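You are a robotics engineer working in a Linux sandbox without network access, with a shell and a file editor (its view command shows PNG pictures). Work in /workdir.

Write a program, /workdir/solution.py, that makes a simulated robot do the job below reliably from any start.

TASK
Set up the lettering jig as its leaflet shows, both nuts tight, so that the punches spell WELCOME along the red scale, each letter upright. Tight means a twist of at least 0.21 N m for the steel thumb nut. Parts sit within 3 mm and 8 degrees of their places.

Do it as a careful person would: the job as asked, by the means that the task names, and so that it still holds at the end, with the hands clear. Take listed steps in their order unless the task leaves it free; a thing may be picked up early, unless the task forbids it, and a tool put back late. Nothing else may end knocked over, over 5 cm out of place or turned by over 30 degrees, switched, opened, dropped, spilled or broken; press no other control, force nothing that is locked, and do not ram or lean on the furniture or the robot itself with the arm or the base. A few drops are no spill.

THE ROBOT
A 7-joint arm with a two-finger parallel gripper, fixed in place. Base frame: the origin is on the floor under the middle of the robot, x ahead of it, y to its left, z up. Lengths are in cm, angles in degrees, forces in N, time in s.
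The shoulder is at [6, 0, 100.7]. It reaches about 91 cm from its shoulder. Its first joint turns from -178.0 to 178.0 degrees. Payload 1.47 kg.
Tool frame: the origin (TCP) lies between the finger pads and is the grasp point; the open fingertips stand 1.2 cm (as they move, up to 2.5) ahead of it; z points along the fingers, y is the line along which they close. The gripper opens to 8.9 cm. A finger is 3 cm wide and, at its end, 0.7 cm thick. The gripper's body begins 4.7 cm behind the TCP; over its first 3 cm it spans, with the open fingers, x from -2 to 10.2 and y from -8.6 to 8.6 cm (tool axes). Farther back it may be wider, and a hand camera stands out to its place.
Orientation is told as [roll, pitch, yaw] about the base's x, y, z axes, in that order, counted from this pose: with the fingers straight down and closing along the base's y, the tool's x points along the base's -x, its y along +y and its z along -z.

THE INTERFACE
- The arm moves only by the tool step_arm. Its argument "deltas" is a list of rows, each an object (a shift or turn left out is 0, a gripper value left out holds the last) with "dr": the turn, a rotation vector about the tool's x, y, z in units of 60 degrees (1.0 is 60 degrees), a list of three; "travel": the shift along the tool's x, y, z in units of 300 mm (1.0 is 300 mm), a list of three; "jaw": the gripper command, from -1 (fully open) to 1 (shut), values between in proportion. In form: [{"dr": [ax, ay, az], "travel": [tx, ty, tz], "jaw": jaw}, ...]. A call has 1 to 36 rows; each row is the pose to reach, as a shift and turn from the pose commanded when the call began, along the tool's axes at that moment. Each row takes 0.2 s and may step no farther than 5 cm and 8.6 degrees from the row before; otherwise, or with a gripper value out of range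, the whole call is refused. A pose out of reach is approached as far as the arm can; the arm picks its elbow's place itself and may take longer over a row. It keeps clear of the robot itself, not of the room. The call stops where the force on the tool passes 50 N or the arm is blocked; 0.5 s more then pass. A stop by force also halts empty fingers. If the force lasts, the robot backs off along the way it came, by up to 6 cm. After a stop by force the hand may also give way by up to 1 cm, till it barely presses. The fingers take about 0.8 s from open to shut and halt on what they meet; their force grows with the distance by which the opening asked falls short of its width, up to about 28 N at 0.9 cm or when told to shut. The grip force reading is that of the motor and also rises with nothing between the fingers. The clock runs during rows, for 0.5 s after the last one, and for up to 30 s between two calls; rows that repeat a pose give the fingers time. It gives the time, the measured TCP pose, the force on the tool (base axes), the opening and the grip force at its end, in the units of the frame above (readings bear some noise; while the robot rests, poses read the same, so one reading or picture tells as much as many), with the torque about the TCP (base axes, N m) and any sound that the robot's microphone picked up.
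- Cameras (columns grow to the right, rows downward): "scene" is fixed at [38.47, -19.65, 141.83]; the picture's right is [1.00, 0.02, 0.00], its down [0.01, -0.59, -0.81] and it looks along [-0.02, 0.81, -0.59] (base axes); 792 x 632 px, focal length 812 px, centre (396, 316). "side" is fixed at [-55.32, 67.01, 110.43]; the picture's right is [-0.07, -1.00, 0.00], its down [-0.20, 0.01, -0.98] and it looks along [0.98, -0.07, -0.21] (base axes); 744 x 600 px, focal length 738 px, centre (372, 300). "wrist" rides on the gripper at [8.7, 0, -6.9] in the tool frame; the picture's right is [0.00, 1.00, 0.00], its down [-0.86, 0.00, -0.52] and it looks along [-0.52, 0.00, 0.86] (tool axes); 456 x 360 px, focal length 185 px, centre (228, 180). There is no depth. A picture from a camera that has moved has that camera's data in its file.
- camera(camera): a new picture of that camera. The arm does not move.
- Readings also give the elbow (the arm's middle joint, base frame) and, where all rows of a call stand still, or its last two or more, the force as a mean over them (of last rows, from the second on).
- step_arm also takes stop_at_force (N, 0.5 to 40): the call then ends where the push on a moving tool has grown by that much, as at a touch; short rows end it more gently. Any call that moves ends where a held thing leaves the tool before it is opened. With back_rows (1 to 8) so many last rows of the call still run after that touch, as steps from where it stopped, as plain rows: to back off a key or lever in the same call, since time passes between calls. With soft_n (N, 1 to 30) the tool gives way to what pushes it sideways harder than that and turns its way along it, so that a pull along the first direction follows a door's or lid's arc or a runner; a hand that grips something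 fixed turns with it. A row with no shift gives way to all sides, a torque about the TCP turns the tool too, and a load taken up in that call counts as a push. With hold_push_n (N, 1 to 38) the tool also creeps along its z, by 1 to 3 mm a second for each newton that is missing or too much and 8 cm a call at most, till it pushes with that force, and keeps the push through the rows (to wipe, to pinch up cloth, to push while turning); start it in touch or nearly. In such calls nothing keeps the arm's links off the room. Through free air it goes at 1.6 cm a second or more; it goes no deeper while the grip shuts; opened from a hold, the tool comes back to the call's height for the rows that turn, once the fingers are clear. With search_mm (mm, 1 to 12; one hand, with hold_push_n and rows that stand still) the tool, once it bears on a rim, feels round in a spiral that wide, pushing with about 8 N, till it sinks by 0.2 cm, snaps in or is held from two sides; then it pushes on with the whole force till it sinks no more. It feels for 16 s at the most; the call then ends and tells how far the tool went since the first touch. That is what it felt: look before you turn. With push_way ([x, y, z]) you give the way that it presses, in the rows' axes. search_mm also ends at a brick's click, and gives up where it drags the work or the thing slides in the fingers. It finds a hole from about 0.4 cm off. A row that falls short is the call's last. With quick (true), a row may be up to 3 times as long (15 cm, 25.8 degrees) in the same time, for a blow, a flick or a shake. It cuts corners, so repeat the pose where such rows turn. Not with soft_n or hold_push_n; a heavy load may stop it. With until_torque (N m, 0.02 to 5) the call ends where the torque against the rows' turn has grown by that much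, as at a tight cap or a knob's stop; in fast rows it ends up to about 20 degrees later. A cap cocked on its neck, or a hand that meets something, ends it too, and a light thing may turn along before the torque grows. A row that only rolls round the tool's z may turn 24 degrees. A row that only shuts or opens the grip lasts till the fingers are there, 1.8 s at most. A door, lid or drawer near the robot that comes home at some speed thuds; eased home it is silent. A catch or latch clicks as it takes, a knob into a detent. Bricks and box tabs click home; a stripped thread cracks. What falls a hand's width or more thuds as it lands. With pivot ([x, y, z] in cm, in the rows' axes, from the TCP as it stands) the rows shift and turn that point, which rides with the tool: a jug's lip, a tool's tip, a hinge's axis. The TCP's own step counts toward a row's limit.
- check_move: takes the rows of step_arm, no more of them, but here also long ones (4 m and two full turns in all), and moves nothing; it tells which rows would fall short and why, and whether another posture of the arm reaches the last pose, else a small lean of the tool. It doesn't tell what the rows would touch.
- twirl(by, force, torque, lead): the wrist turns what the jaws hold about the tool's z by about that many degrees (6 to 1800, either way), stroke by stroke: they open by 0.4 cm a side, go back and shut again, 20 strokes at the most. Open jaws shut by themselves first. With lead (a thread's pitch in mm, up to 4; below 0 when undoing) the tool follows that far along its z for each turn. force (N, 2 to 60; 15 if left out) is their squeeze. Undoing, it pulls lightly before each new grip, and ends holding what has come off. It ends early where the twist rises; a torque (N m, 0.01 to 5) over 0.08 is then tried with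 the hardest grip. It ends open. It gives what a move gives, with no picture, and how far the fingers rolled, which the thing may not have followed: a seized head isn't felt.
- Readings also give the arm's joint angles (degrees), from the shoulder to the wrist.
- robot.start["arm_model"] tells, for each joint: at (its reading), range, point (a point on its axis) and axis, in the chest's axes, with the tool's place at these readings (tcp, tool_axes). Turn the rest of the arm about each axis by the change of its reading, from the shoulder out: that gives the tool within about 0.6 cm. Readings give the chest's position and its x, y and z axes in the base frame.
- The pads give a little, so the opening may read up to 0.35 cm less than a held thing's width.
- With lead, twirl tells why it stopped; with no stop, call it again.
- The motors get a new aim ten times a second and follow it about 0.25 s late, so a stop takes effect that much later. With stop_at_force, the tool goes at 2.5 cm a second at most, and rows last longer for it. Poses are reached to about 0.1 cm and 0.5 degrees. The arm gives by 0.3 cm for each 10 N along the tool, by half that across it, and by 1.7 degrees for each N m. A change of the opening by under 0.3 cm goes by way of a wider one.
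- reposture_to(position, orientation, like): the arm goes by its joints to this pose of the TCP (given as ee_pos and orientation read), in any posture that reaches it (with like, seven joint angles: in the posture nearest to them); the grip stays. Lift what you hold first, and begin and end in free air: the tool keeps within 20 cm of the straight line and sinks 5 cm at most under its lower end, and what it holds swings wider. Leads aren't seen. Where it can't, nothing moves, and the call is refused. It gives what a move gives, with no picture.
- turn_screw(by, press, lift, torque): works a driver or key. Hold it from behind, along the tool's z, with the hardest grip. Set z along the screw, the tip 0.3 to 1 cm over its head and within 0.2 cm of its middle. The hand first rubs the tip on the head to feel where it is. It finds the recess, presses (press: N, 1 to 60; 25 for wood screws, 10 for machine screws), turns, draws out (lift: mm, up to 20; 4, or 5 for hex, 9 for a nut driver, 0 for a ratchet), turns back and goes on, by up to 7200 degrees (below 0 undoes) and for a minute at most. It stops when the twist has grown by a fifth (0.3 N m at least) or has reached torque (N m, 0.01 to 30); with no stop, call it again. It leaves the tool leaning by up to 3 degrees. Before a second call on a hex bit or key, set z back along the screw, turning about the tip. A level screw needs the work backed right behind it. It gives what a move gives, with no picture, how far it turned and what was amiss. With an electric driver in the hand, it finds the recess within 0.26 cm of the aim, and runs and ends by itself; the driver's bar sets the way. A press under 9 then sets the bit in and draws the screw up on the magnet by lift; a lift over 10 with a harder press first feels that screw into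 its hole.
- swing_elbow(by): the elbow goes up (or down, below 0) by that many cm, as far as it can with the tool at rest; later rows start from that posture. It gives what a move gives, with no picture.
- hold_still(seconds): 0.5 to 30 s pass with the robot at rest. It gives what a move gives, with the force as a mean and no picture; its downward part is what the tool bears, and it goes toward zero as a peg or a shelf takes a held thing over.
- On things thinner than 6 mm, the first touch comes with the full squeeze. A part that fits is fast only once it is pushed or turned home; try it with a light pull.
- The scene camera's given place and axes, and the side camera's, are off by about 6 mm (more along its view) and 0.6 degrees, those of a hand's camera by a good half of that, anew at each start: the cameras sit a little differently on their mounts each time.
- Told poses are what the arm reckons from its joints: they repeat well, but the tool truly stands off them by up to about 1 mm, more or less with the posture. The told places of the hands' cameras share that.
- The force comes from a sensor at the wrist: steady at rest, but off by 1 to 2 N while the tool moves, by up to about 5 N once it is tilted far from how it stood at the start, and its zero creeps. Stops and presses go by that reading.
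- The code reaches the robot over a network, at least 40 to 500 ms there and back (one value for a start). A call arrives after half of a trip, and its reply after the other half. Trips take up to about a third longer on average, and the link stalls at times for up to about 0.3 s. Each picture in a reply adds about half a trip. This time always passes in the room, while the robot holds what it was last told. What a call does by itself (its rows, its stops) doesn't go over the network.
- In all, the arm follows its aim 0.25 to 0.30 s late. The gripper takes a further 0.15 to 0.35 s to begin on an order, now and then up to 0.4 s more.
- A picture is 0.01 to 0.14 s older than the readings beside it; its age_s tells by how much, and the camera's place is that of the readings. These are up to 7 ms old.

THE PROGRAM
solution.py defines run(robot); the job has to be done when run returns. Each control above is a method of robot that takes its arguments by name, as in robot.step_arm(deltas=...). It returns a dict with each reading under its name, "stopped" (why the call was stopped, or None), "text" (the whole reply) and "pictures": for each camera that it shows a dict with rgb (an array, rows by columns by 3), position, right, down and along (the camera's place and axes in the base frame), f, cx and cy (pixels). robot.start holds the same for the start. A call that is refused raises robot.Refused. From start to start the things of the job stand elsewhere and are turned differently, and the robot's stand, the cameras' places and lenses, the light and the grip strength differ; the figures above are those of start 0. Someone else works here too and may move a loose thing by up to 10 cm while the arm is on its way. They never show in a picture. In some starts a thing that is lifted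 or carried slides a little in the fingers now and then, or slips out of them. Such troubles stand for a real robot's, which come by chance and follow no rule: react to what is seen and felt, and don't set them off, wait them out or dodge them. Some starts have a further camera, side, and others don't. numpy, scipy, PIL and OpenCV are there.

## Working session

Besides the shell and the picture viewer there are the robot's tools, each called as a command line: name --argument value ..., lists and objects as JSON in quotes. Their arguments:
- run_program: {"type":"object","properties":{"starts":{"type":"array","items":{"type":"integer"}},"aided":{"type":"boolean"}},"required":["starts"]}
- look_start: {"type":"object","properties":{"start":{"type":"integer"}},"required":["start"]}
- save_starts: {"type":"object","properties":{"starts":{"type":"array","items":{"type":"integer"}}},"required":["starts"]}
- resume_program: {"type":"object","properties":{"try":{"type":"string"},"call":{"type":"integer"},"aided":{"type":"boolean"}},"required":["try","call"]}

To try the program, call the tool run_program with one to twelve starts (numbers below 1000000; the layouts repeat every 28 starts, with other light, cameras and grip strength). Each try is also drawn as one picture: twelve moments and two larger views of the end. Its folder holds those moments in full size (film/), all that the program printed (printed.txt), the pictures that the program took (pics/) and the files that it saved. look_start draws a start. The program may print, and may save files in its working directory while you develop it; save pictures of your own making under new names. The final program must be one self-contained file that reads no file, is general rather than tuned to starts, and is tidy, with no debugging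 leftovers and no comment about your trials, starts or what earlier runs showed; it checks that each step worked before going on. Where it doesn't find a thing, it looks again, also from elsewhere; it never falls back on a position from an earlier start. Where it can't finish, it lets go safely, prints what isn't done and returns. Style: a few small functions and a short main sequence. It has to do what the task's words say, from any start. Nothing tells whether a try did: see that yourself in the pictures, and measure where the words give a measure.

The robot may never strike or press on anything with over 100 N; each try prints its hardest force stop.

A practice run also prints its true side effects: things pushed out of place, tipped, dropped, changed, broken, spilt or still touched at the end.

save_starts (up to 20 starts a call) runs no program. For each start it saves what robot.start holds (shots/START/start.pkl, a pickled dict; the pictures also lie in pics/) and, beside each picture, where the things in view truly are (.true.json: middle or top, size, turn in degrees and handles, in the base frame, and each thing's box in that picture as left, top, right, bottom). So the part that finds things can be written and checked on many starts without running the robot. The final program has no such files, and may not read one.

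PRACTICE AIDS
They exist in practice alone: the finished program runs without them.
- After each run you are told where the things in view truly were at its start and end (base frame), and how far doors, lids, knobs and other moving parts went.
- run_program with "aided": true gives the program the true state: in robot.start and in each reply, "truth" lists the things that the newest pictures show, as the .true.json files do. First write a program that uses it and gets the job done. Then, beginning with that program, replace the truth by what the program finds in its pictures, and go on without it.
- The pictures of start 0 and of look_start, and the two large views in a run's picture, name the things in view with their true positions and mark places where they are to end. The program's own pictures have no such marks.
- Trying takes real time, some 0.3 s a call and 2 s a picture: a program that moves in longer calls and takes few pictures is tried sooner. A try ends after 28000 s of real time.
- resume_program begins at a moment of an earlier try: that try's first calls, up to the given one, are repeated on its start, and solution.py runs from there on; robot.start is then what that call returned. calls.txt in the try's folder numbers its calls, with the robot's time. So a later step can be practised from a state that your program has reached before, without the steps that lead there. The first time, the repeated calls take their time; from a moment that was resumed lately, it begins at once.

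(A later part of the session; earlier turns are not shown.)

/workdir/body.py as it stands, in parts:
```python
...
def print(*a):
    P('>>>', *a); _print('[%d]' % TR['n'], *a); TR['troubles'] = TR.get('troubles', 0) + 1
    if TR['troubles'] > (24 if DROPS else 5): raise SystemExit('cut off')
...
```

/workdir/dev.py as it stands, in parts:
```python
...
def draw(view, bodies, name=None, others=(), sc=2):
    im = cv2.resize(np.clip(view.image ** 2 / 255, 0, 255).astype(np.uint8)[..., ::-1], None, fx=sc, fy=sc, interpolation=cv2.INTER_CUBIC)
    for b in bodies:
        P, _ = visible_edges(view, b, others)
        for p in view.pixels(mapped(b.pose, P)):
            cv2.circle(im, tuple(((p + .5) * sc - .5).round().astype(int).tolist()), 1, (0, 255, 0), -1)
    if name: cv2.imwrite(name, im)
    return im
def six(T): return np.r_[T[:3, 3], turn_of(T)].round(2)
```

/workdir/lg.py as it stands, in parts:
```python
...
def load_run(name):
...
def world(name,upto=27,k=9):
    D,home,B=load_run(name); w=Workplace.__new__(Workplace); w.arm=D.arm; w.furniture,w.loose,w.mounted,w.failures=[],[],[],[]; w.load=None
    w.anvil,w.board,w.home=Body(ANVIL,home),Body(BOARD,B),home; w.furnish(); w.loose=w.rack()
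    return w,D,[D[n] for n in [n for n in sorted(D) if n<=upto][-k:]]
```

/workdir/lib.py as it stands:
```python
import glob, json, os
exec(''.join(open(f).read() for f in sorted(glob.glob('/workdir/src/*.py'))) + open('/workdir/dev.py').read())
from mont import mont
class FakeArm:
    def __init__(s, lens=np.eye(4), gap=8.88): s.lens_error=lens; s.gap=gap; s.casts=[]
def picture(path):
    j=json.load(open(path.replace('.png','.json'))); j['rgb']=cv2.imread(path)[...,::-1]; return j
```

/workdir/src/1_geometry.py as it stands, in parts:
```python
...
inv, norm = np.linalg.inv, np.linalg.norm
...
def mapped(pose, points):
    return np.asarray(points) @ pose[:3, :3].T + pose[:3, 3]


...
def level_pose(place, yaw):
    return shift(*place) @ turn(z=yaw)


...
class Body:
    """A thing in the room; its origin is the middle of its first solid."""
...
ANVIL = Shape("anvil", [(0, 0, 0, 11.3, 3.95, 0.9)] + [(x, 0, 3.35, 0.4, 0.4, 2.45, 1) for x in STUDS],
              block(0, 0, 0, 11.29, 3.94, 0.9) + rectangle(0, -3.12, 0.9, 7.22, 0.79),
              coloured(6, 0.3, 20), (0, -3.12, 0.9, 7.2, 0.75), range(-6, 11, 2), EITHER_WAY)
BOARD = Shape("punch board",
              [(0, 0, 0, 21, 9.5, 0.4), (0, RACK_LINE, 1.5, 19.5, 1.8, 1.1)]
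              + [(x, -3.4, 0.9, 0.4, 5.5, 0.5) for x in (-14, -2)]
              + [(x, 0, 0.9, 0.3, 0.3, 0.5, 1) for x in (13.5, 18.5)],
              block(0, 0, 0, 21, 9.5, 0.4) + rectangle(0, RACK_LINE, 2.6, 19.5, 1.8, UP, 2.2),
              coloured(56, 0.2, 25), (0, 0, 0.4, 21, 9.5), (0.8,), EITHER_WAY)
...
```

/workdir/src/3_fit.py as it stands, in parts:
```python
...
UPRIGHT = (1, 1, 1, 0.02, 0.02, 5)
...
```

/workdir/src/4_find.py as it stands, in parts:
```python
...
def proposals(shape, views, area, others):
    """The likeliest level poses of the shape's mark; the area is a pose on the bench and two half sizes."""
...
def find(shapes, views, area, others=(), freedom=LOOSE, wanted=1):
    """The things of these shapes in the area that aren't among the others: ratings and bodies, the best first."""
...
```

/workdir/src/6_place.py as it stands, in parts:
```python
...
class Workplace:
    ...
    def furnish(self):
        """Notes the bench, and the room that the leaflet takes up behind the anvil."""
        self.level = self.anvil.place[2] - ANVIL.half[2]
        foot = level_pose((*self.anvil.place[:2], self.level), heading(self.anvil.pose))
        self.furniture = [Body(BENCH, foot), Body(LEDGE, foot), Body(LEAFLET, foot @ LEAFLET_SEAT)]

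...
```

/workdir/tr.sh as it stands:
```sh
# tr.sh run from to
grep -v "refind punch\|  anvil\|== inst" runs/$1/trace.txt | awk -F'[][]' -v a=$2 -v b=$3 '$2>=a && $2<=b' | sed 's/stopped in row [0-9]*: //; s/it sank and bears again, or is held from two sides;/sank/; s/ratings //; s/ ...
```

run_program --starts '[84,87,89,91,93,97,102,103,106,111]' --aided true

```text
start 84: the program ran to its end; ended at 2380 s after 801 calls; force stops 0; side effects: jig base was pushed out of place; picture: runs/033_start84/film.png
truly, at the start (base frame, cm): blank door plate middle [37.2, 48.0, 75.9], turned -44.0 degrees; blue guide bar middle [45.0, 47.8, 76.6], turned -49.0 degrees; black spacer middle [48.8, 31.7, 75.1], turned -61.0 degrees; black spacer middle [57.3, 38.0, 75.5], turned 139.0 degrees; green letter punch middle [42.9, 61.4, 78.4], turned -44.0 degrees; red letter punch middle [46.0, 58.4, 78.4], turned -44.0 degrees; red letter punch middle [49.2, 55.3, 78.4], turned -44.0 degrees; yellow letter punch middle [52.4, 52.3, 78.4], turned -44.0 degrees; purple letter punch middle [55.5, 49.2, 78.4], turned -44.0 degrees; orange letter punch middle [61.9, 43.1, 78.4], turned -44.0 degrees; blue letter punch middle [65.0, 40.1, 78.4], turned -44.0 degrees; steel thumb nut middle [51.9, 34.7, 75.4], turned -44.0 degrees; steel thumb nut middle [33.5, 42.8, 74.6], turned 46.0 degrees
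truly, at the end (base frame, cm): blank door plate middle [19.0, 67.7, 75.9], turned -11.0 degrees; blue guide bar middle [19.1, 67.7, 78.3], turned -11.0 degrees; black spacer middle [28.3, 66.0, 76.8], turned 12.0 degrees; black spacer middle [9.9, 69.5, 76.8], turned 162.0 degrees; green letter punch middle [19.1, 67.7, 79.7], turned -11.0 degrees; red letter punch middle [15.2, 68.5, 79.7], turned -11.0 degrees; red letter punch middle [35.3, 66.2, 75.2], turned -44.0 degrees; yellow letter punch middle [17.2, 68.1, 79.7], turned -11.0 degrees; purple letter punch middle [23.1, 66.9, 79.7], turned -9.0 degrees; orange letter punch middle [21.1, 67.3, 79.7], turned -11.0 degrees; blue letter punch middle [13.3, 68.9, 79.7], turned -11.0 degrees; steel thumb nut middle [28.3, 65.9, 79.7], turned -25.0 degrees; steel thumb nut middle [9.9, 69.5, 79.7], turned 55.0 degrees; jig anvil middle [19.1, 67.7, 77.3], turned -11.0 degrees; white letter punch middle [39.7, 64.5, 78.4], turned -44.0 degrees; jig leaflet middle [38.1, 89.1, 87.9], turned -45.0 degrees
[137] Trouble: dropped.
[178] Trouble: dropped.
[215] Trouble: dropped.
[276] Trouble: dropped.
[559] Trouble: dropped.
[680] Trouble: the punch E does not get to its seat.
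[710] Trouble: the fingers have no room at the punch E.
[740] Trouble: the fingers have no room at the punch E.
[770] Trouble: the fingers have no room at the punch E.
[800] Trouble: the fingers have no room at the punch E.
[800] Not done, as it was tried six times: set the punch E; put the anvil back

start 87: the program ran to its end; ended at 1471 s after 546 calls; force stops 0; side effects: none; picture: runs/033_start87/film.png
truly, at the start (base frame, cm): blank door plate middle [44.6, 34.9, 75.9], turned -45.0 degrees; blue guide bar middle [39.4, 34.2, 75.3], turned -45.0 degrees; black spacer middle [59.1, 33.5, 75.5], turned 101.0 degrees; black spacer middle [58.4, 27.6, 75.5], turned 27.0 degrees; green letter punch middle [50.4, 48.3, 78.4], turned -45.0 degrees; red letter punch middle [53.6, 45.2, 78.4], turned -45.0 degrees; red letter punch middle [56.7, 42.1, 78.4], turned -45.0 degrees; yellow letter punch middle [59.8, 39.0, 78.4], turned -45.0 degrees; purple letter punch middle [62.9, 35.9, 78.4], turned -45.0 degrees; orange letter punch middle [69.2, 29.7, 78.4], turned -45.0 degrees; blue letter punch middle [72.3, 26.6, 78.4], turned -45.0 degrees; steel thumb nut middle [53.8, 38.6, 75.4], turned -46.0 degrees; steel thumb nut middle [60.8, 15.2, 75.4], turned -59.0 degrees
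truly, at the end (base frame, cm): blank door plate middle [31.9, 60.8, 75.9], turned 135.0 degrees; blue guide bar middle [31.8, 60.8, 78.3], turned -45.0 degrees; black spacer middle [25.2, 67.5, 76.8], turned 143.0 degrees; black spacer middle [38.4, 54.2, 76.8], turned -20.0 degrees; green letter punch middle [50.4, 48.3, 78.4], turned -45.0 degrees; red letter punch middle [53.6, 45.2, 78.4], turned -45.0 degrees; red letter punch middle [56.7, 42.1, 78.4], turned -45.0 degrees; yellow letter punch middle [59.8, 39.0, 78.4], turned -45.0 degrees; purple letter punch middle [62.9, 35.9, 78.4], turned -45.0 degrees; orange letter punch middle [69.2, 29.7, 78.4], turned -45.0 degrees; blue letter punch middle [72.3, 26.6, 78.4], turned -45.0 degrees; steel thumb nut middle [38.4, 54.2, 79.7], turned 110.0 degrees; steel thumb nut middle [25.2, 67.5, 80.5], turned -38.0 degrees; jig anvil middle [31.8, 60.8, 77.3], turned -45.0 degrees; white letter punch middle [47.3, 51.3, 78.4], turned -45.0 degrees; jig leaflet middle [45.2, 75.0, 87.9], turned -45.0 degrees
truly, parts that move: phone clamp jaw slides from 0 (shut) to 18 (open) mm: -0.1 at the start, -0.1 to -0.1 on the way, -0.1 at the end
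[14] Trouble: the punch board is not to be seen.
[42] Trouble: the anvil and the board could not be measured.
[56] Trouble: the punch board is not to be seen.
[70] Trouble: the punch board is not to be seen.
[159] Trouble: dropped.
[242] Trouble: dropped.
[303] Trouble: dropped.
[340] Trouble: dropped.
[413] Trouble: no thumb nut is to be seen.
[437] Trouble: no thumb nut is to be seen.
[461] Trouble: no thumb nut is to be seen.
[485] Trouble: no thumb nut is to be seen.
[515] Trouble: no thumb nut is to be seen.
[545] Trouble: no thumb nut is to be seen.
[545] Not done, as it was tried six times: set the thumb nut; tighten a thumb nut; tighten a thumb nut; tighten a thumb nut; set the punch W; set the punch E; set the punch L; set the punch C; set the punch O; set the punch M; set the punch E; put the anvil back

start 89: the program ran to its end; ended at 687 s after 272 calls; force stops 0; side effects: none; picture: runs/033_start89/film.png
truly, at the start (base frame, cm): blank door plate middle [32.8, 30.0, 75.9], turned -45.0 degrees; blue guide bar middle [30.7, 24.8, 74.8], turned -43.0 degrees; black spacer middle [48.1, 19.7, 75.5], turned -171.0 degrees; black spacer middle [38.2, 33.5, 75.5], turned 170.0 degrees; green letter punch middle [38.7, 43.3, 78.4], turned -45.0 degrees; red letter punch middle [41.8, 40.2, 78.4], turned -45.0 degrees; red letter punch middle [45.0, 37.1, 78.4], turned -45.0 degrees; yellow letter punch middle [48.1, 34.0, 78.4], turned -45.0 degrees; purple letter punch middle [51.2, 30.9, 78.4], turned -45.0 degrees; orange letter punch middle [57.4, 24.6, 78.4], turned -45.0 degrees; blue letter punch middle [60.5, 21.5, 78.4], turned -45.0 degrees; steel thumb nut middle [43.9, 44.9, 74.7], turned -50.0 degrees; steel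 thumb nut middle [40.3, 17.0, 74.8], turned -111.0 degrees; white letter punch middle [35.6, 46.4, 78.4], turned -45.0 degrees; punch board middle [43.1, 29.0, 75.5], turned -45.0 degrees; pink letter punch middle [54.3, 27.7, 78.4], turned -45.0 degrees
truly, at the end (base frame, cm): blank door plate middle [26.0, 47.8, 75.9], turned -45.0 degrees; blue guide bar middle [30.7, 24.8, 74.8], turned -43.0 degrees; black spacer middle [48.1, 19.7, 75.5], turned -171.0 degrees; black spacer middle [38.2, 33.5, 75.5], turned 170.0 degrees; green letter punch middle [38.7, 43.3, 78.4], turned -45.0 degrees; red letter punch middle [41.8, 40.2, 78.4], turned -45.0 degrees; red letter punch middle [45.0, 37.1, 78.4], turned -45.0 degrees; yellow letter punch middle [48.1, 34.0, 78.4], turned -45.0 degrees; purple letter punch middle [51.2, 30.9, 78.4], turned -45.0 degrees; orange letter punch middle [57.4, 24.6, 78.4], turned -45.0 degrees; blue letter punch middle [60.5, 21.5, 78.4], turned -45.0 degrees; steel thumb nut middle [43.9, 44.9, 74.7], turned -50.0 degrees; steel thumb nut middle [40.3, 17.0, 74.8], turned -111.0 degrees; jig anvil middle [21.2, 57.3, 77.3], turned -45.0 degrees; white letter punch middle [35.6, 46.4, 78.4], turned -45.0 degrees; jig leaflet middle [34.6, 71.4, 87.9], turned -45.0 degrees
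truly, parts that move: phone clamp jaw slides from 0 (shut) to 18 (open) mm: -0.1 at the start, -0.1 to -0.1 on the way, -0.1 at the end
[14] Trouble: the punch board is not to be seen.
[28] Trouble: the punch board is not to be seen.
[42] Trouble: the punch board is not to be seen.
[85] Trouble: dropped.
[121] Trouble: the fingers did not get hold.
[157] Trouble: dropped.
[193] Trouble: the arm stopped on its way: it fell short of its aim.
[232] Trouble: the arm stopped on its way: it fell short of its aim.
[271] Trouble: the arm stopped on its way: it fell short of its aim.
[271] Not done, as it was tried six times: set the door plate; set the spacer; set the spacer; set the guide bar; set the thumb nut; set the thumb nut; tighten a thumb nut; tighten a thumb nut; tighten a thumb nut; set the punch W; set the punch E; set the punch L; set the punch C; set the punch O; set the punch M; set the punch E; put the anvil back

start 91: the program ran to its end; ended at 716 s after 246 calls; force stops 0; side effects: none; picture: runs/033_start91/film.png
truly, at the start (base frame, cm): blank door plate middle [43.6, 41.3, 75.9], turned -45.0 degrees; blue guide bar middle [37.3, 41.5, 75.2], turned 135.0 degrees; black spacer middle [55.2, 32.3, 75.5], turned 124.0 degrees; black spacer middle [59.8, 30.1, 75.5], turned 160.0 degrees; green letter punch middle [49.5, 54.6, 78.4], turned -45.0 degrees; red letter punch middle [52.6, 51.4, 78.4], turned -45.0 degrees; red letter punch middle [55.8, 48.3, 78.4], turned -45.0 degrees; yellow letter punch middle [58.9, 45.2, 78.4], turned -45.0 degrees; purple letter punch middle [62.0, 42.1, 78.4], turned -45.0 degrees; orange letter punch middle [68.2, 35.9, 78.4], turned -45.0 degrees; blue letter punch middle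 [71.3, 32.7, 78.4], turned -45.0 degrees; steel thumb nut middle [49.7, 25.6, 74.6], turned -158.0 degrees; steel thumb nut middle [67.5, 29.6, 75.4], turned -7.0 degrees
truly, at the end (base frame, cm): blank door plate middle [43.6, 41.3, 75.9], turned -45.0 degrees; blue guide bar middle [37.3, 41.5, 75.2], turned 135.0 degrees; black spacer middle [55.2, 32.3, 75.5], turned 124.0 degrees; black spacer middle [59.8, 30.1, 75.5], turned 160.0 degrees; green letter punch middle [49.5, 54.6, 78.4], turned -45.0 degrees; red letter punch middle [52.6, 51.4, 78.4], turned -45.0 degrees; red letter punch middle [55.8, 48.3, 78.4], turned -45.0 degrees; yellow letter punch middle [58.9, 45.2, 78.4], turned -45.0 degrees; purple letter punch middle [62.0, 42.1, 78.4], turned -45.0 degrees; orange letter punch middle [68.2, 35.9, 78.4], turned -45.0 degrees; blue letter punch middle [71.3, 32.7, 78.4], turned -45.0 degrees; steel thumb nut middle [49.7, 25.6, 74.6], turned -158.0 degrees; steel thumb nut middle [67.5, 29.6, 75.4], turned -7.0 degrees; jig anvil middle [29.3, 63.8, 77.3], turned -22.0 degrees; white letter punch middle [46.4, 57.7, 78.4], turned -45.0 degrees; jig leaflet middle [45.2, 82.0, 87.9], turned -45.0 degrees
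[57] Trouble: the fingers did not get hold.
[87] Trouble: no door plate is to be seen.
[111] Trouble: no door plate is to be seen.
[141] Trouble: no door plate is to be seen.
[173] Trouble: the door plate is no longer where it was.
[203] Trouble: no door plate is to be seen.
[245] Trouble: no door plate is to be seen.
[245] Not done, as it was tried six times: set the door plate; set the spacer; set the spacer; set the guide bar; set the thumb nut; set the thumb nut; tighten a thumb nut; tighten a thumb nut; tighten a thumb nut; set the punch W; set the punch E; set the punch L; set the punch C; set the punch O; set the punch M; set the punch E; put the anvil back

start 93: the program ran to its end; ended at 1705 s after 604 calls; force stops 0; side effects: none; picture: runs/033_start93/film.png
truly, at the start (base frame, cm): blank door plate middle [61.4, -6.6, 75.9], turned -93.0 degrees; blue guide bar middle [68.0, -6.9, 76.6], turned -93.0 degrees; black spacer middle [70.2, -32.3, 75.5], turned 35.0 degrees; black spacer middle [62.1, -20.8, 75.5], turned 4.0 degrees; green letter punch middle [75.3, -2.0, 78.4], turned -93.0 degrees; red letter punch middle [75.1, -6.4, 78.4], turned -93.0 degrees; red letter punch middle [74.9, -10.8, 78.4], turned -93.0 degrees; yellow letter punch middle [74.7, -15.2, 78.4], turned -93.0 degrees; purple letter punch middle [74.5, -19.6, 78.4], turned -93.0 degrees; orange letter punch middle [74.1, -28.4, 78.4], turned -93.0 degrees; blue letter punch middle [73.9, -32.8, 78.4], turned -93.0 degrees; steel thumb nut middle [69.4, -26.5, 75.4], turned -48.0 degrees; steel thumb nut middle [60.9, -28.8, 75.4], turned 162.0 degrees; pink letter punch middle [74.3, -24.0, 78.4], turned -93.0 degrees; punch board middle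 [67.7, -14.9, 75.5], turned -93.0 degrees
truly, at the end (base frame, cm): blank door plate middle [69.8, 20.4, 75.9], turned 94.0 degrees; blue guide bar middle [69.7, 20.4, 78.3], turned 93.0 degrees; black spacer middle [70.3, 11.0, 76.8], turned -156.0 degrees; black spacer middle [69.2, 29.8, 76.8], turned 87.0 degrees; green letter punch middle [75.3, -2.0, 78.4], turned -93.0 degrees; red letter punch middle [75.1, -6.4, 78.4], turned -93.0 degrees; red letter punch middle [74.9, -10.8, 78.4], turned -93.0 degrees; yellow letter punch middle [74.7, -15.2, 78.4], turned -93.0 degrees; purple letter punch middle [74.5, -19.6, 78.4], turned -93.0 degrees; orange letter punch middle [74.1, -28.4, 78.4], turned -93.0 degrees; blue letter punch middle [73.9, -32.8, 78.4], turned -93.0 degrees; steel thumb nut middle [69.4, -19.9, 76.1], turned 3.0 degrees; steel thumb nut middle [69.2, 29.8, 80.5], turned 175.0 degrees; jig anvil middle [69.8, 20.4, 77.3], turned -87.0 degrees; white letter punch middle [75.5, 2.3, 78.4], turned -93.0 degrees; jig leaflet middle [90.0, 21.0, 87.9], turned -90.0 degrees
truly, parts that move: phone clamp jaw slides from 0 (shut) to 18 (open) mm: -0.1 at the start, -0.1 to -0.1 on the way, -0.1 at the end
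[14] Trouble: the punch board is not to be seen.
[28] Trouble: the punch board is not to be seen.
[42] Trouble: the punch board is not to be seen.
[56] Trouble: the punch board is not to be seen.
[110] Trouble: dropped.
[169] Trouble: dropped.
[206] Trouble: dropped.
[287] Trouble: dropped.
[371] Trouble: dropped.
[430] Trouble: dropped.
[473] Trouble: no thumb nut is to be seen.
[515] Trouble: no thumb nut is to be seen.
[539] Trouble: no thumb nut is to be seen.
[569] Trouble: no thumb nut is to be seen.
[603] Trouble: the fingers have no room at the thumb nut.
[603] Not done, as it was tried six times: set the thumb nut; tighten a thumb nut; tighten a thumb nut; tighten a thumb nut; set the punch W; set the punch E; set the punch L; set the punch C; set the punch O; set the punch M; set the punch E; put the anvil back

start 97: the program ran to its end; ended at 1533 s after 485 calls; force stops 0; side effects: none; picture: runs/033_start97/film.png
truly, at the start (base frame, cm): blank door plate middle [37.2, 39.8, 75.9], turned -39.0 degrees; blue guide bar middle [44.2, 38.6, 76.6], turned 141.0 degrees; black spacer middle [49.0, 28.8, 75.5], turned -177.0 degrees; black spacer middle [65.5, 38.8, 75.1], turned -138.0 degrees; green letter punch middle [41.6, 53.7, 78.4], turned -39.0 degrees; red letter punch middle [45.0, 50.9, 78.4], turned -39.0 degrees; red letter punch middle [48.5, 48.2, 78.4], turned -39.0 degrees; yellow letter punch middle [51.9, 45.4, 78.4], turned -39.0 degrees; purple letter punch middle [55.3, 42.7, 78.4], turned -39.0 degrees; orange letter punch middle [62.2, 37.2, 78.4], turned -39.0 degrees; blue letter punch middle [65.7, 34.4, 78.4], turned -39.0 degrees; steel thumb nut middle [55.0, 36.9, 75.4], turned -19.0 degrees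; steel thumb nut middle [55.2, 25.9, 75.4], turned 9.0 degrees; white letter punch middle [38.1, 56.4, 78.4], turned -39.0 degrees; punch board middle [47.5, 39.9, 75.5], turned -39.0 degrees; pink letter punch middle [58.8, 39.9, 78.4], turned -39.0 degrees
truly, at the end (base frame, cm): blank door plate middle [23.9, 66.4, 75.9], turned -36.0 degrees; blue guide bar middle [24.0, 66.4, 78.3], turned -36.0 degrees; black spacer middle [16.3, 71.9, 76.8], turned -147.0 degrees; black spacer middle [31.6, 60.8, 76.8], turned -178.0 degrees; green letter punch middle [23.9, 66.4, 79.7], turned -36.0 degrees; red letter punch middle [20.7, 68.7, 79.7], turned -36.0 degrees; red letter punch middle [28.8, 62.9, 79.7], turned -36.0 degrees; yellow letter punch middle [22.3, 67.5, 79.7], turned -36.0 degrees; purple letter punch middle [27.2, 64.1, 79.7], turned -36.0 degrees; orange letter punch middle [25.6, 65.2, 79.7], turned -36.0 degrees; blue letter punch middle [19.1, 69.9, 79.7], turned -36.0 degrees; steel thumb nut middle [16.4, 71.9, 79.7], turned -23.0 degrees; steel thumb nut middle [31.6, 60.9, 79.7], turned 71.0 degrees; jig anvil middle [24.0, 66.4, 77.3], turned -36.0 degrees; white letter punch middle [38.1, 56.4, 78.4], turned -39.0 degrees; jig leaflet middle [38.1, 82.0, 87.9], turned -45.0 degrees
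[157] Trouble: dropped.
[218] Trouble: dropped.
[484] The jig is set up.

start 102: the program ran to its end; ended at 2958 s after 938 calls; force stops 0; side effects: none; picture: runs/033_start102/film.png
truly, at the start (base frame, cm): blank door plate middle [43.5, 42.1, 75.9], turned -46.0 degrees; blue guide bar middle [48.2, 46.7, 76.6], turned -46.0 degrees; black spacer middle [55.4, 20.5, 74.7], turned 74.0 degrees; black spacer middle [66.8, 27.8, 75.5], turned -46.0 degrees; green letter punch middle [49.6, 55.3, 78.4], turned -46.0 degrees; red letter punch middle [52.7, 52.2, 78.4], turned -46.0 degrees; red letter punch middle [55.8, 49.0, 78.4], turned -46.0 degrees; yellow letter punch middle [58.8, 45.9, 78.4], turned -46.0 degrees; purple letter punch middle [61.9, 42.7, 78.4], turned -46.0 degrees; orange letter punch middle [68.0, 36.4, 78.4], turned -46.0 degrees; blue letter punch middle [71.1, 33.2, 78.4], turned -46.0 degrees; steel thumb nut middle [59.6, 36.3, 75.4], turned 18.0 degrees; steel thumb nut middle [63.1, 25.4, 75.4], turned -69.0 degrees
truly, at the end (base frame, cm): blank door plate middle [29.7, 64.1, 75.9], turned -24.0 degrees; blue guide bar middle [29.7, 64.1, 78.3], turned 156.0 degrees; black spacer middle [21.1, 67.8, 76.8], turned 93.0 degrees; black spacer middle [38.4, 60.3, 76.8], turned -3.0 degrees; green letter punch middle [29.7, 64.1, 79.7], turned -24.0 degrees; red letter punch middle [26.0, 65.7, 79.7], turned -24.0 degrees; red letter punch middle [39.0, 59.6, 84.0], turned -41.0 degrees; yellow letter punch middle [27.9, 64.9, 79.7], turned -23.0 degrees; purple letter punch middle [33.4, 62.5, 79.7], turned -24.0 degrees; orange letter punch middle [31.5, 63.3, 79.7], turned -24.0 degrees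; blue letter punch middle [24.2, 66.5, 79.7], turned -24.0 degrees; steel thumb nut middle [21.1, 67.8, 79.7], turned 121.0 degrees; steel thumb nut middle [38.3, 60.3, 79.7], turned -161.0 degrees; jig anvil middle [29.7, 64.0, 77.3], turned -24.0 degrees; white letter punch middle [46.6, 58.5, 78.4], turned -46.0 degrees; jig leaflet middle [45.2, 82.0, 87.9], turned -45.0 degrees
[65] Trouble: dropped.
[126] Trouble: dropped.
[247] Trouble: the spacer does not get to its seat.
[283] Trouble: dropped.
[368] Trouble: dropped.
[405] Trouble: dropped.
[466] Trouble: dropped.
[527] Trouble: dropped.
[552] Trouble: no thumb nut is to be seen.
[792] Trouble: dropped.
[823] Trouble: the fingers have no room at the punch E.
[859] Trouble: the fingers have no room at the punch E.
[883] Trouble: no punch E is to be seen.
[913] Trouble: the fingers have no room at the punch E.
[937] Trouble: no punch E is to be seen.
[937] Not done, as it was tried six times: set the punch E; put the anvil back

start 103: the program ran to its end; ended at 1440 s after 543 calls; force stops 0; side effects: jig base was pushed out of place; picture: runs/033_start103/film.png
truly, at the start (base frame, cm): blank door plate middle [39.9, 44.1, 75.9], turned -45.0 degrees; blue guide bar middle [49.0, 42.1, 76.5], turned 138.0 degrees; black spacer middle [51.1, 58.8, 74.7], turned -99.0 degrees; black spacer middle [42.4, 32.0, 74.7], turned -128.0 degrees; green letter punch middle [45.8, 57.4, 78.4], turned -45.0 degrees; red letter punch middle [48.9, 54.3, 78.4], turned -45.0 degrees; red letter punch middle [52.0, 51.2, 78.4], turned -45.0 degrees; yellow letter punch middle [55.1, 48.1, 78.4], turned -45.0 degrees; purple letter punch middle [58.2, 45.0, 78.4], turned -45.0 degrees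; orange letter punch middle [64.5, 38.8, 78.4], turned -45.0 degrees; blue letter punch middle [67.6, 35.7, 78.4], turned -45.0 degrees; steel thumb nut middle [32.9, 43.4, 74.6], turned -29.0 degrees; steel thumb nut middle [38.5, 37.4, 74.6], turned 37.0 degrees
truly, at the end (base frame, cm): blank door plate middle [25.1, 66.5, 75.9], turned -17.0 degrees; blue guide bar middle [25.1, 66.5, 78.3], turned -17.0 degrees; black spacer middle [34.1, 63.7, 76.8], turned -86.0 degrees; black spacer middle [16.1, 69.2, 76.8], turned -24.0 degrees; green letter punch middle [45.8, 57.4, 78.4], turned -45.0 degrees; red letter punch middle [48.9, 54.3, 78.4], turned -45.0 degrees; red letter punch middle [52.0, 51.2, 78.4], turned -45.0 degrees; yellow letter punch middle [55.1, 48.1, 78.4], turned -45.0 degrees; purple letter punch middle [58.2, 45.0, 78.4], turned -45.0 degrees; orange letter punch middle [64.5, 38.8, 78.4], turned -45.0 degrees; blue letter punch middle [67.6, 35.7, 78.4], turned -45.0 degrees; steel thumb nut middle [34.2, 63.7, 79.7], turned -39.0 degrees; steel thumb nut middle [16.2, 69.2, 80.5], turned 64.0 degrees; jig anvil middle [25.1, 66.5, 77.3], turned -17.0 degrees; white letter punch middle [42.7, 60.5, 78.4], turned -45.0 degrees; jig leaflet middle [41.7, 85.6, 87.9], turned -45.0 degrees
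[65] Trouble: dropped.
[124] Trouble: dropped.
[161] Trouble: dropped.
[270] Trouble: dropped.
[307] Trouble: dropped.
[366] Trouble: dropped.
[403] Trouble: dropped.
[458] Trouble: no thumb nut is to be seen.
[482] Trouble: no thumb nut is to be seen.
[506] Trouble: no thumb nut is to be seen.
[542] Trouble: no thumb nut is to be seen.
[542] Not done, as it was tried six times: set the thumb nut; tighten a thumb nut; tighten a thumb nut; tighten a thumb nut; set the punch W; set the punch E; set the punch L; set the punch C; set the punch O; set the punch M; set the punch E; put the anvil back

start 106: the program ran to its end; ended at 1338 s after 505 calls; force stops 0; side effects: none; picture: runs/033_start106/film.png
truly, at the start (base frame, cm): blank door plate middle [36.3, 40.6, 75.9], turned -45.0 degrees; blue guide bar middle [43.7, 47.0, 76.2], turned -45.0 degrees; black spacer middle [49.3, 31.6, 75.5], turned 79.0 degrees; black spacer middle [59.9, 26.7, 75.5], turned -45.0 degrees; green letter punch middle [42.3, 53.9, 78.4], turned -45.0 degrees; red letter punch middle [45.4, 50.8, 78.4], turned -45.0 degrees; red letter punch middle [48.5, 47.7, 78.4], turned -45.0 degrees; yellow letter punch middle [51.6, 44.6, 78.4], turned -45.0 degrees; purple letter punch middle [54.7, 41.5, 78.4], turned -45.0 degrees; orange letter punch middle [60.9, 35.2, 78.4], turned -45.0 degrees; blue letter punch middle [64.1, 32.1, 78.4], turned -45.0 degrees; steel thumb nut middle [47.0, 24.4, 75.0], turned -151.0 degrees; steel thumb nut middle [53.3, 24.9, 75.4], turned 124.0 degrees; punch board middle [46.7, 39.6, 75.5], turned -45.0 degrees; pink letter punch middle [57.8, 38.3, 78.4], turned -45.0 degrees
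truly, at the end (base frame, cm): blank door plate middle [23.5, 64.6, 75.9], turned -28.0 degrees; blue guide bar middle [23.4, 64.6, 78.3], turned -28.0 degrees; black spacer middle [15.2, 69.1, 76.8], turned 112.0 degrees; black spacer middle [31.7, 60.2, 76.8], turned -15.0 degrees; green letter punch middle [42.3, 53.9, 78.4], turned -45.0 degrees; red letter punch middle [45.4, 50.8, 78.4], turned -45.0 degrees; red letter punch middle [48.5, 47.7, 78.4], turned -45.0 degrees; yellow letter punch middle [51.6, 44.6, 78.4], turned -45.0 degrees; purple letter punch middle [54.7, 41.5, 78.4], turned -45.0 degrees; orange letter punch middle [60.9, 35.2, 78.4], turned -45.0 degrees; blue letter punch middle [64.1, 32.1, 78.4], turned -45.0 degrees; steel thumb nut middle [35.0, 50.3, 76.1], turned -130.0 degrees; steel thumb nut middle [15.2, 69.1, 80.5], turned 172.0 degrees; jig anvil middle [23.4, 64.6, 77.3], turned -28.0 degrees; white letter punch middle [39.2, 57.0, 78.4], turned -45.0 degrees; jig leaflet middle [38.1, 82.0, 87.9], turned -45.0 degrees
[65] Trouble: the part slipped out of the fingers.
[102] Trouble: dropped.
[142] Trouble: the part slipped out of the fingers.
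[185] Trouble: dropped.
[222] Trouble: dropped.
[365] Trouble: dropped.
[390] Trouble: no thumb nut is to be seen.
[426] Trouble: no thumb nut is to be seen.
[456] Trouble: no thumb nut is to be seen.
[480] Trouble: no thumb nut is to be seen.
[504] Trouble: no thumb nut is to be seen.
[504] Not done, as it was tried six times: set the thumb nut; tighten a thumb nut; tighten a thumb nut; tighten a thumb nut; set the punch W; set the punch E; set the punch L; set the punch C; set the punch O; set the punch M; set the punch E; put the anvil back

start 111: the program ran to its end; ended at 555 s after 230 calls; force stops 0; side effects: none; picture: runs/033_start111/film.png
truly, at the start (base frame, cm): blank door plate middle [36.3, 33.5, 75.9], turned -45.0 degrees; blue guide bar middle [41.0, 38.2, 76.6], turned -45.0 degrees; black spacer middle [45.5, 17.7, 75.0], turned -36.0 degrees; black spacer middle [63.7, 32.7, 74.7], turned 101.0 degrees; green letter punch middle [42.3, 46.8, 78.4], turned -45.0 degrees; red letter punch middle [45.4, 43.7, 78.4], turned -45.0 degrees; red letter punch middle [48.5, 40.6, 78.4], turned -45.0 degrees; yellow letter punch middle [51.6, 37.5, 78.4], turned -45.0 degrees; purple letter punch middle [54.7, 34.4, 78.4], turned -45.0 degrees; orange letter punch middle [60.9, 28.2, 78.4], turned -45.0 degrees; blue letter punch middle [64.1, 25.1, 78.4], turned -45.0 degrees; steel thumb nut middle [54.5, 28.2, 75.4], turned -89.0 degrees; steel thumb nut middle [58.9, 21.1, 75.4], turned 96.0 degrees; white letter punch middle [39.2, 49.9, 78.4], turned -45.0 degrees; jig anvil middle [24.7, 60.8, 77.3], turned -45.0 degrees; punch board middle [46.7, 32.5, 75.5], turned -45.0 degrees
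truly, at the end (base frame, cm): blank door plate middle [16.3, 60.6, 74.1], turned -45.0 degrees; blue guide bar middle [40.5, 37.9, 76.6], turned -51.0 degrees; black spacer middle [45.5, 17.7, 75.0], turned -36.0 degrees; black spacer middle [63.7, 32.7, 74.7], turned 101.0 degrees; green letter punch middle [42.3, 46.8, 78.4], turned -45.0 degrees; red letter punch middle [45.4, 43.7, 78.4], turned -45.0 degrees; red letter punch middle [48.5, 40.6, 78.4], turned -45.0 degrees; yellow letter punch middle [51.6, 37.5, 78.4], turned -45.0 degrees; purple letter punch middle [54.7, 34.4, 78.4], turned -45.0 degrees; orange letter punch middle [60.9, 28.2, 78.4], turned -45.0 degrees; blue letter punch middle [64.1, 25.1, 78.4], turned -45.0 degrees; steel thumb nut middle [54.5, 28.2, 75.4], turned -89.0 degrees; steel thumb nut middle [58.9, 21.1, 75.4], turned 96.0 degrees; jig anvil middle [24.7, 60.8, 77.3], turned -45.0 degrees; white letter punch middle [39.2, 49.9, 78.4], turned -45.0 degrees; jig leaflet middle [38.1, 74.9, 87.9], turned -45.0 degrees
[43] Trouble: dropped.
[77] Trouble: the fingers met something on their way down.
[110] Trouble: the fingers met something on their way down.
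[145] Trouble: the fingers did not get hold.
[186] Trouble: the anvil is not where it was.
[228] Trouble: dropped.
[228] Not done, as it was tried six times: set the door plate; set the spacer; set the spacer; set the guide bar; set the thumb nut; set the thumb nut; tighten a thumb nut; tighten a thumb nut; tighten a thumb nut; set the punch W; set the punch E; set the punch L; set the punch C; set the punch O; set the punch M; set the punch E; put the anvil back
```

```bash
cd /workdir; sh tr.sh 033_start91 0 90 200; sh tr.sh 033_start87 0 105 200; cat > t38.py <<'E'
from lg import *
for name in ('033_start87','033_start89','033_start93','033_start91'):
    D,home,B=load_run(name); w,_,_=world(name,38)
    D.arm.lens_error=np.eye(4)
    print(name,six(home),six(B),sorted(D)[:14])
    V=[D[n] for n in (2,4)]
    f=find([ANVIL],V,(level_pose((*home[:2,3],74.2),0),30,30),(),UPRIGHT); print([(round(s,2),six(b.pose)) for s,b in f])
    V=[D[n] for n in (2,4,6)]
    f=find([ANVIL],V,(level_pose((*home[:2,3],74.2),0),30,30),(),UPRIGHT); print([(round(s,2),six(b.pose)) for s,b in f])
    V=[D[n] for n in (8,10)]
    area=w.area(mapped(home,(42,-3,0)),45,35)
    print([six(inv(B)@p)[[0,1,5]] for p in proposals(BOARD,V,area,())])
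    f=find([BOARD],V,area,(),UPRIGHT); print([(round(s,2),six(inv(B)@b.pose)) for s,b in f])
    cv2.imwrite(f'pics/b{name[-2:]}.png',np.hstack([draw(D[n],[Body(BOARD,B),Body(ANVIL,home)],sc=1) for n in (6,8,10)]))
cv2.imwrite('pics/a.png',np.vstack([cv2.imread(f'pics/b{k}.png') for k in (87,89,93,91)]))
E
python3 t38.py 2>&1 | sed 's/np.float64//g; s/array//g; s/  */ /g'
```

```text
[28] stock -CE--M-OW [('ate', -7.9, -6.6, 1.4, 3), ('bar', -11.7, -10.9, 1.0, 16), ('cer', -54.3, 12.2, 2.9, 93), ('cer', 11.3, -3.2, 1.2, 1), ('cer', 6.6, -4.9, 1.3, 3), ('nut', 17.2, 1.7, 1.3, 2), (
[31] rise 0.26 level 73.61 [10. -9. 3.1] [0.3 0. 0.6] [0.22 -0.89 0.44 -0.71 -0.14 -0.24]
[31] survey lens [0.23 -0.93 0.15 -0.71 -0.14 -0.3 ] anvil [31.81 69.16 74.78 0. 0 -44.49] board [54.22 41.58 74.37 0 -0.01 -44.76]
[34] closed gap 0.8 off [-0.06 0.3 0.04] F [3.6 -2.9 0.4] hover []
[42] refind anvil [1.68 -2.65 0. 0 0. 14.3 ] [np.float64(72.8), np.float64(69.8)] err[0.95 0.69 -0.12] tilt 0/0
[45] closed gap 0.8 off [0. -0.82 0.07] F [-6.5 4. 0.4] hover []
[53] refind anvil [2.06 -2.73 0. 0 0. 14.36] [np.float64(72.6), np.float64(69.6)] err[2.06 1.97 -0.12] tilt 0/0
[57] >>> Trouble: the fingers did not get hold.
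[81] refind anvil [1.05 -4.77 0. 0 0. 23.52] [np.float64(69.9), np.float64(69.5)] 
[81] stock -CEELM-OW [('ate', -7.9, -6.9, 1.7, 2), ('bar', -11.8, -11.0, 0.9, 21), ('cer', 11.2, -3.5, 1.3, 3), ('nut', 17.2, 1.4, 1.5, 36), ('nut', 7.5, -4.6, 0.8, 5), ('nut', 7.5, -13.8, 0.6, 3)]
[87] inspect door plate False [-7.9 -6.9 1.7] 0.27 0.27 25 err[-0.06 1.19 0.19] tilt 2/0 
[87] >>> Trouble: no door plate is to be seen.
[14] >>> Trouble: the punch board is not to be seen.
[14] REPOSE [85.1, 50.9, 20.2, 43.0, -18.3, 63.1, 6.1] None
[16] REPOSE [28.2, 2.4, -2.8, 101.4, 0.2, 54.3, 0.0] None
[18] REPOSE [39.5, 2.4, 9.9, 101.6, -0.7, 54.2, 0.5] None
[42] >>> Trouble: the anvil and the board could not be measured.
[42] REPOSE [13.1, -2.8, 25.4, 143.4, -33.1, 25.8, 66.2] None
[44] REPOSE [7.6, 2.7, 18.1, 101.2, -1.3, 54.5, 0.7] None
[46] REPOSE [44.8, 2.3, 4.6, 101.7, -0.3, 53.9, 0.2] None
[56] >>> Trouble: the punch board is not to be seen.
[56] REPOSE [85.0, 52.1, 22.9, 41.1, -20.6, 64.6, 6.4] None
[58] REPOSE [26.7, 2.2, -1.7, 101.5, 0.3, 54.1, -0.4] None
[60] REPOSE [38.5, 2.3, 11.2, 101.5, -0.9, 54.2, 0.9] None
[70] >>> Trouble: the punch board is not to be seen.
[70] REPOSE [82.7, 52.3, 28.4, 42.2, -25.6, 64.5, 8.5] None
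[72] REPOSE [26.2, 2.3, -1.2, 101.6, 0.3, 54.1, -0.5] None
[74] REPOSE [37.9, 2.4, 11.7, 101.4, -0.5, 54.3, 0.3] None
[98] stock -CEELM-OW [('ate', -8.0, -6.6, 1.6, 2), ('bar', -11.2, -10.7, 0.9, 19), ('cer', 6.9, -2.1, 1.1, 1), ('cer', 3.3, 2.6, 1.2, 0), ('nut', -4.0, 2.5, 1.1, 2), ('nut', 17.3, -9.2, 1.1, 4)]
[101] rise -0.14 level 74.09 [8. -9. 2.7] [-0.4 -0.3 0.2] [-0.47 0.42 0.16 0.2 -0.29 0.13]
[101] survey lens [-0.49 0.37 0.28 0.2 -0.28 0.13] anvil [31.88 60.86 74.86 -0.01 -0.03 -44.9 ] board [55. 34. 74.39 -0.02 0.04 -44.65]
033_start87 [ 31.88 60.86 74.86 -0.01 -0.03 -44.9 ] [ 55.01 34.01 74.39 0. 0. -44.7 ] [2, 4, 6, 8, 10, 12, 14, 16, 18, 20, 22, 24, 26, 28]
[((0.78), ([ 32.33, 60.6 , 74.53, -0. , -0. , -44.67]))]
[((0.55), ([ 32.61, 60.62, 74.91, -0. , -0. , -45.19]))]
[([ 0.66, -0.33, -0. ]), ([10.86, 0.87, 10. ]), ([ 1.86, 1.47, 150. ]), ([-8.94, 11.07, 80. ])]
[((0.55), ([ 0.79, 0.25, 0.05, -0.02, 0. , 179.06]))]
033_start89 [ 21.34 57.34 74.93 -0.01 -0.01 -45.03] [ 43.25 29.03 74.44 0. 0. -45.02] [2, 4, 6, 8, 10, 12, 14, 16, 18, 20, 22, 24, 26, 28]
[((0.79), ([ 21.27, 57.67, 74.95, 0. , 0. , -45. ]))]
[((0.82), ([ 21.26, 57.71, 74.94, 0. , 0. , -44.94]))]
[([-0.12, 0.31, -0. ]), ([ 9.48, 0.91, 10. ]), ([-10.32, 11.11, 85. ]), ([ 1.08, 2.11, 140. ])]
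[((0.72), ([-0.21, 0.34, -0.06, 0. , 0.01, 0.08]))]
033_start93 [ 70.46 20.46 74.87 -0.02 -0.02 -90.11] [ 67.59 -14.97 74.35 -0. -0. -92.68] [2, 4, 6, 8, 10, 12, 14, 16, 18, 20, 22, 24, 26, 28]
[((0.72), ([ 69.9 , 20.8 , 75.8 , -0. , -0.01, -89.96]))]
[((0.65), ([ 69.82, 20.83, 75.73, -0.01, -0.01, -89.84]))]
[([-0.64, -0.5 , 0. ]), ([ 8.96, -0.5 , 0. ]), ([ 1.16, 3.7 , 160. ]), ([ 0.56, -5.3 , 20. ])]
[((0.63), ([-0.7 , -0.62, 0.11, 0. , 0.01, -0.25]))]
033_start91 [ 31.81 69.16 74.78 0. -0. -44.49] [ 54.03 41.64 74.37 0. 0. -44.4 ] [2, 4, 6, 8, 10, 12, 14, 16, 18, 20, 22, 24, 26, 28]
[((0.74), ([ 31.74, 69.03, 75.06, 0. , 0. , -44.33]))]
[((0.56), ([ 31.68, 68.94, 75.1 , 0. , 0. , -44.56])), ((0.51), ([ 32. , 68.44, 77.15, -0. , -0. , -44.22]))]
[([ 0.26, -0.76, -0. ]), ([-0.94, 2.84, 20. ]), ([10.46, -0.16, 10. ]), ([-9.94, 10.64, 80. ])]
[((0.61), ([ 0.19, -0.34, 0. , 0. , -0. , -0.81]))]
```

```bash
cd /workdir && cat > t38.py <<'E'
from lg import *
for name in ('033_start87','033_start89','033_start93','033_start91'):
    D,home,B=load_run(name); w,_,_=world(name,38)
    D.arm.lens_error=np.eye(4); D.arm.casts=[]
    V=[D[n] for n in (2,4,6)]
    f=find([ANVIL],V,(level_pose((*home[:2,3],74.2),0),30,30),(),UPRIGHT); print(name,[(round(s,2),six(b.pose)) for s,b in f])
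    w.anvil=f[0][1]; w.board=None; w.furnish()
    V=[D[n] for n in (8,10)]
    area=w.area(mapped(w.anvil.pose,(42,-3,0)),45,35)
    print([six(inv(B)@p)[[0,1,5]] for p in proposals(BOARD,V,area,())])
    f=find([BOARD],V,area,(),UPRIGHT); print([(round(s,2),six(inv(B)@b.pose)) for s,b in f])
    print([six(inv(B)@v.tool)[:3] for v in V], np.array(D.arm.casts).round(3).tolist())
E
python3 t38.py 2>&1 | sed 's/np.float64//g; s/array//g; s/  */ /g'; head -8 runs/033_start89/joints.txt | cut -c1-100
```

```text
033_start87 [((0.55), ([ 32.61, 60.62, 74.91, -0. , -0. , -45.19]))]
[([ 0.73, -0.15, -0.49]), ([-0.44, 2.86, 19.51]), ([ 1.95, 1.64, 149.51]), ([10.34, 0.37, 14.51])]
[((0.48), ([ 0.8 , 0.32, 0.1 , -0.01, -0. , 178.76]))]
[([-9.94, -9.36, 28.52]), ([ 4.49, -9.11, 28.53])] [[0.054999999701976776, 0.07599999755620956], [0.05400000140070915, 0.07500000298023224], [0.054999999701976776, 0.07900000363588333], [0.0560000017285347, 0.07900000363588333], [0.0560000017285347, 0.07900000363588333]]
033_start89 [((0.82), ([ 21.26, 57.71, 74.94, 0. , 0. , -44.94]))]
[([-0.43, -0.04, 0.08]), ([ 0.77, 1.76, 150.08]), ([ 8.57, 2.37, 15.08]), ([ 9.17, -0.63, 20.08])]
[((0.48), ([ -0.22, -0.14, -0.18, 0.01, -0.01, 179.4 ]))]
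[([-9.83, -7.5 , 28.68]), ([ 3.92, -7.26, 28.67])] [[0.06800000369548798, 0.07199999690055847], [0.07000000029802322, 0.07500000298023224], [0.07100000232458115, 0.07900000363588333], [0.07000000029802322, 0.07599999755620956], [0.07100000232458115, 0.07699999958276749]]
033_start93 [((0.65), ([ 69.82, 20.83, 75.73, -0.01, -0.01, -89.84]))]
[([ -0.96, -0.71, 177.84]), ([ 8.66, -0.84, 2.84]), ([ 1.23, 3.6 , 157.84]), ([ 0.12, 1.74, 162.84])]
[((0.45), ([ -0.62, -0.54, 0.03, 0.01, -0.01, 178.37]))]
[([-11.04, -10.62, 29.43]), ([ 3.53, -9.33, 29.46])] [[0.057999998331069946, 0.11100000143051147], [0.04600000008940697, 0.08799999952316284], [0.05000000074505806, 0.09399999678134918], [0.04899999871850014, 0.09399999678134918], [0.054999999701976776, 0.10400000214576721]]
033_start91 [((0.56), ([ 31.68, 68.94, 75.1 , 0. , 0. , -44.56])), ((0.52), ([ 31.99, 68.44, 77.13, -0. , -0. , -44.27]))]
[([-0.29, -0.43, -0.16]), ([-1.48, 3.17, 19.84]), ([9.91, 0.14, 9.84]), ([-9.26, 10.39, 79.84])]
[((0.59), ([ 0.2 , -0.32, -0.01, 0. , -0. , -0.85]))]
[([-9.44, -8.52, 28.76]), ([ 5.1 , -8.51, 28.78])] [[0.0560000017285347, 0.11100000143051147], [0.04500000178813934, 0.09300000220537186], [0.05000000074505806, 0.10000000149011612], [0.04800000041723251, 0.0989999994635582], [0.04899999871850014, 0.10100000351667404]]
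1 3.6 repo 0 [ 34   2  -5 101   0  54   0] r 58 z 109 lean 22 wrist 0 spare 14.4 55 
3 6.1 repo 0 [ 45   2   8 101   0  54   0] r 58 z 109 lean 22 wrist 0 spare 14.4 56 
5 12.7 repo 0 [ 75 -14   0 117   0  54   0] r 50 z 110 lean 22 wrist -0 spare 20.5 56 
7 18.5 step 14 [ 61 -33  -9 144  -7  48   5] r 40 z 103 lean 22 wrist 0 spare 32.4 47 
9 21.7 step 11 [ 48 -32 -15 142 -12  47   9] r 41 z 103 lean 22 wrist 0 spare 31.7 46 
11 28.8 step 29 [83 16 12 94 -5 48  3] r 64 z 103 lean 22 wrist -0 spare 12.1 48 
13 32.2 step 12 [ 94  44  14  54 -12  58   4] r 76 z 102 lean 25 wrist 0 spare 2.4 48 
15 35.7 repo 0 [ 37   2  -8 101   0  54   0] r 58 z 109 lean 22 wrist 0 spare 14.5 55 
```

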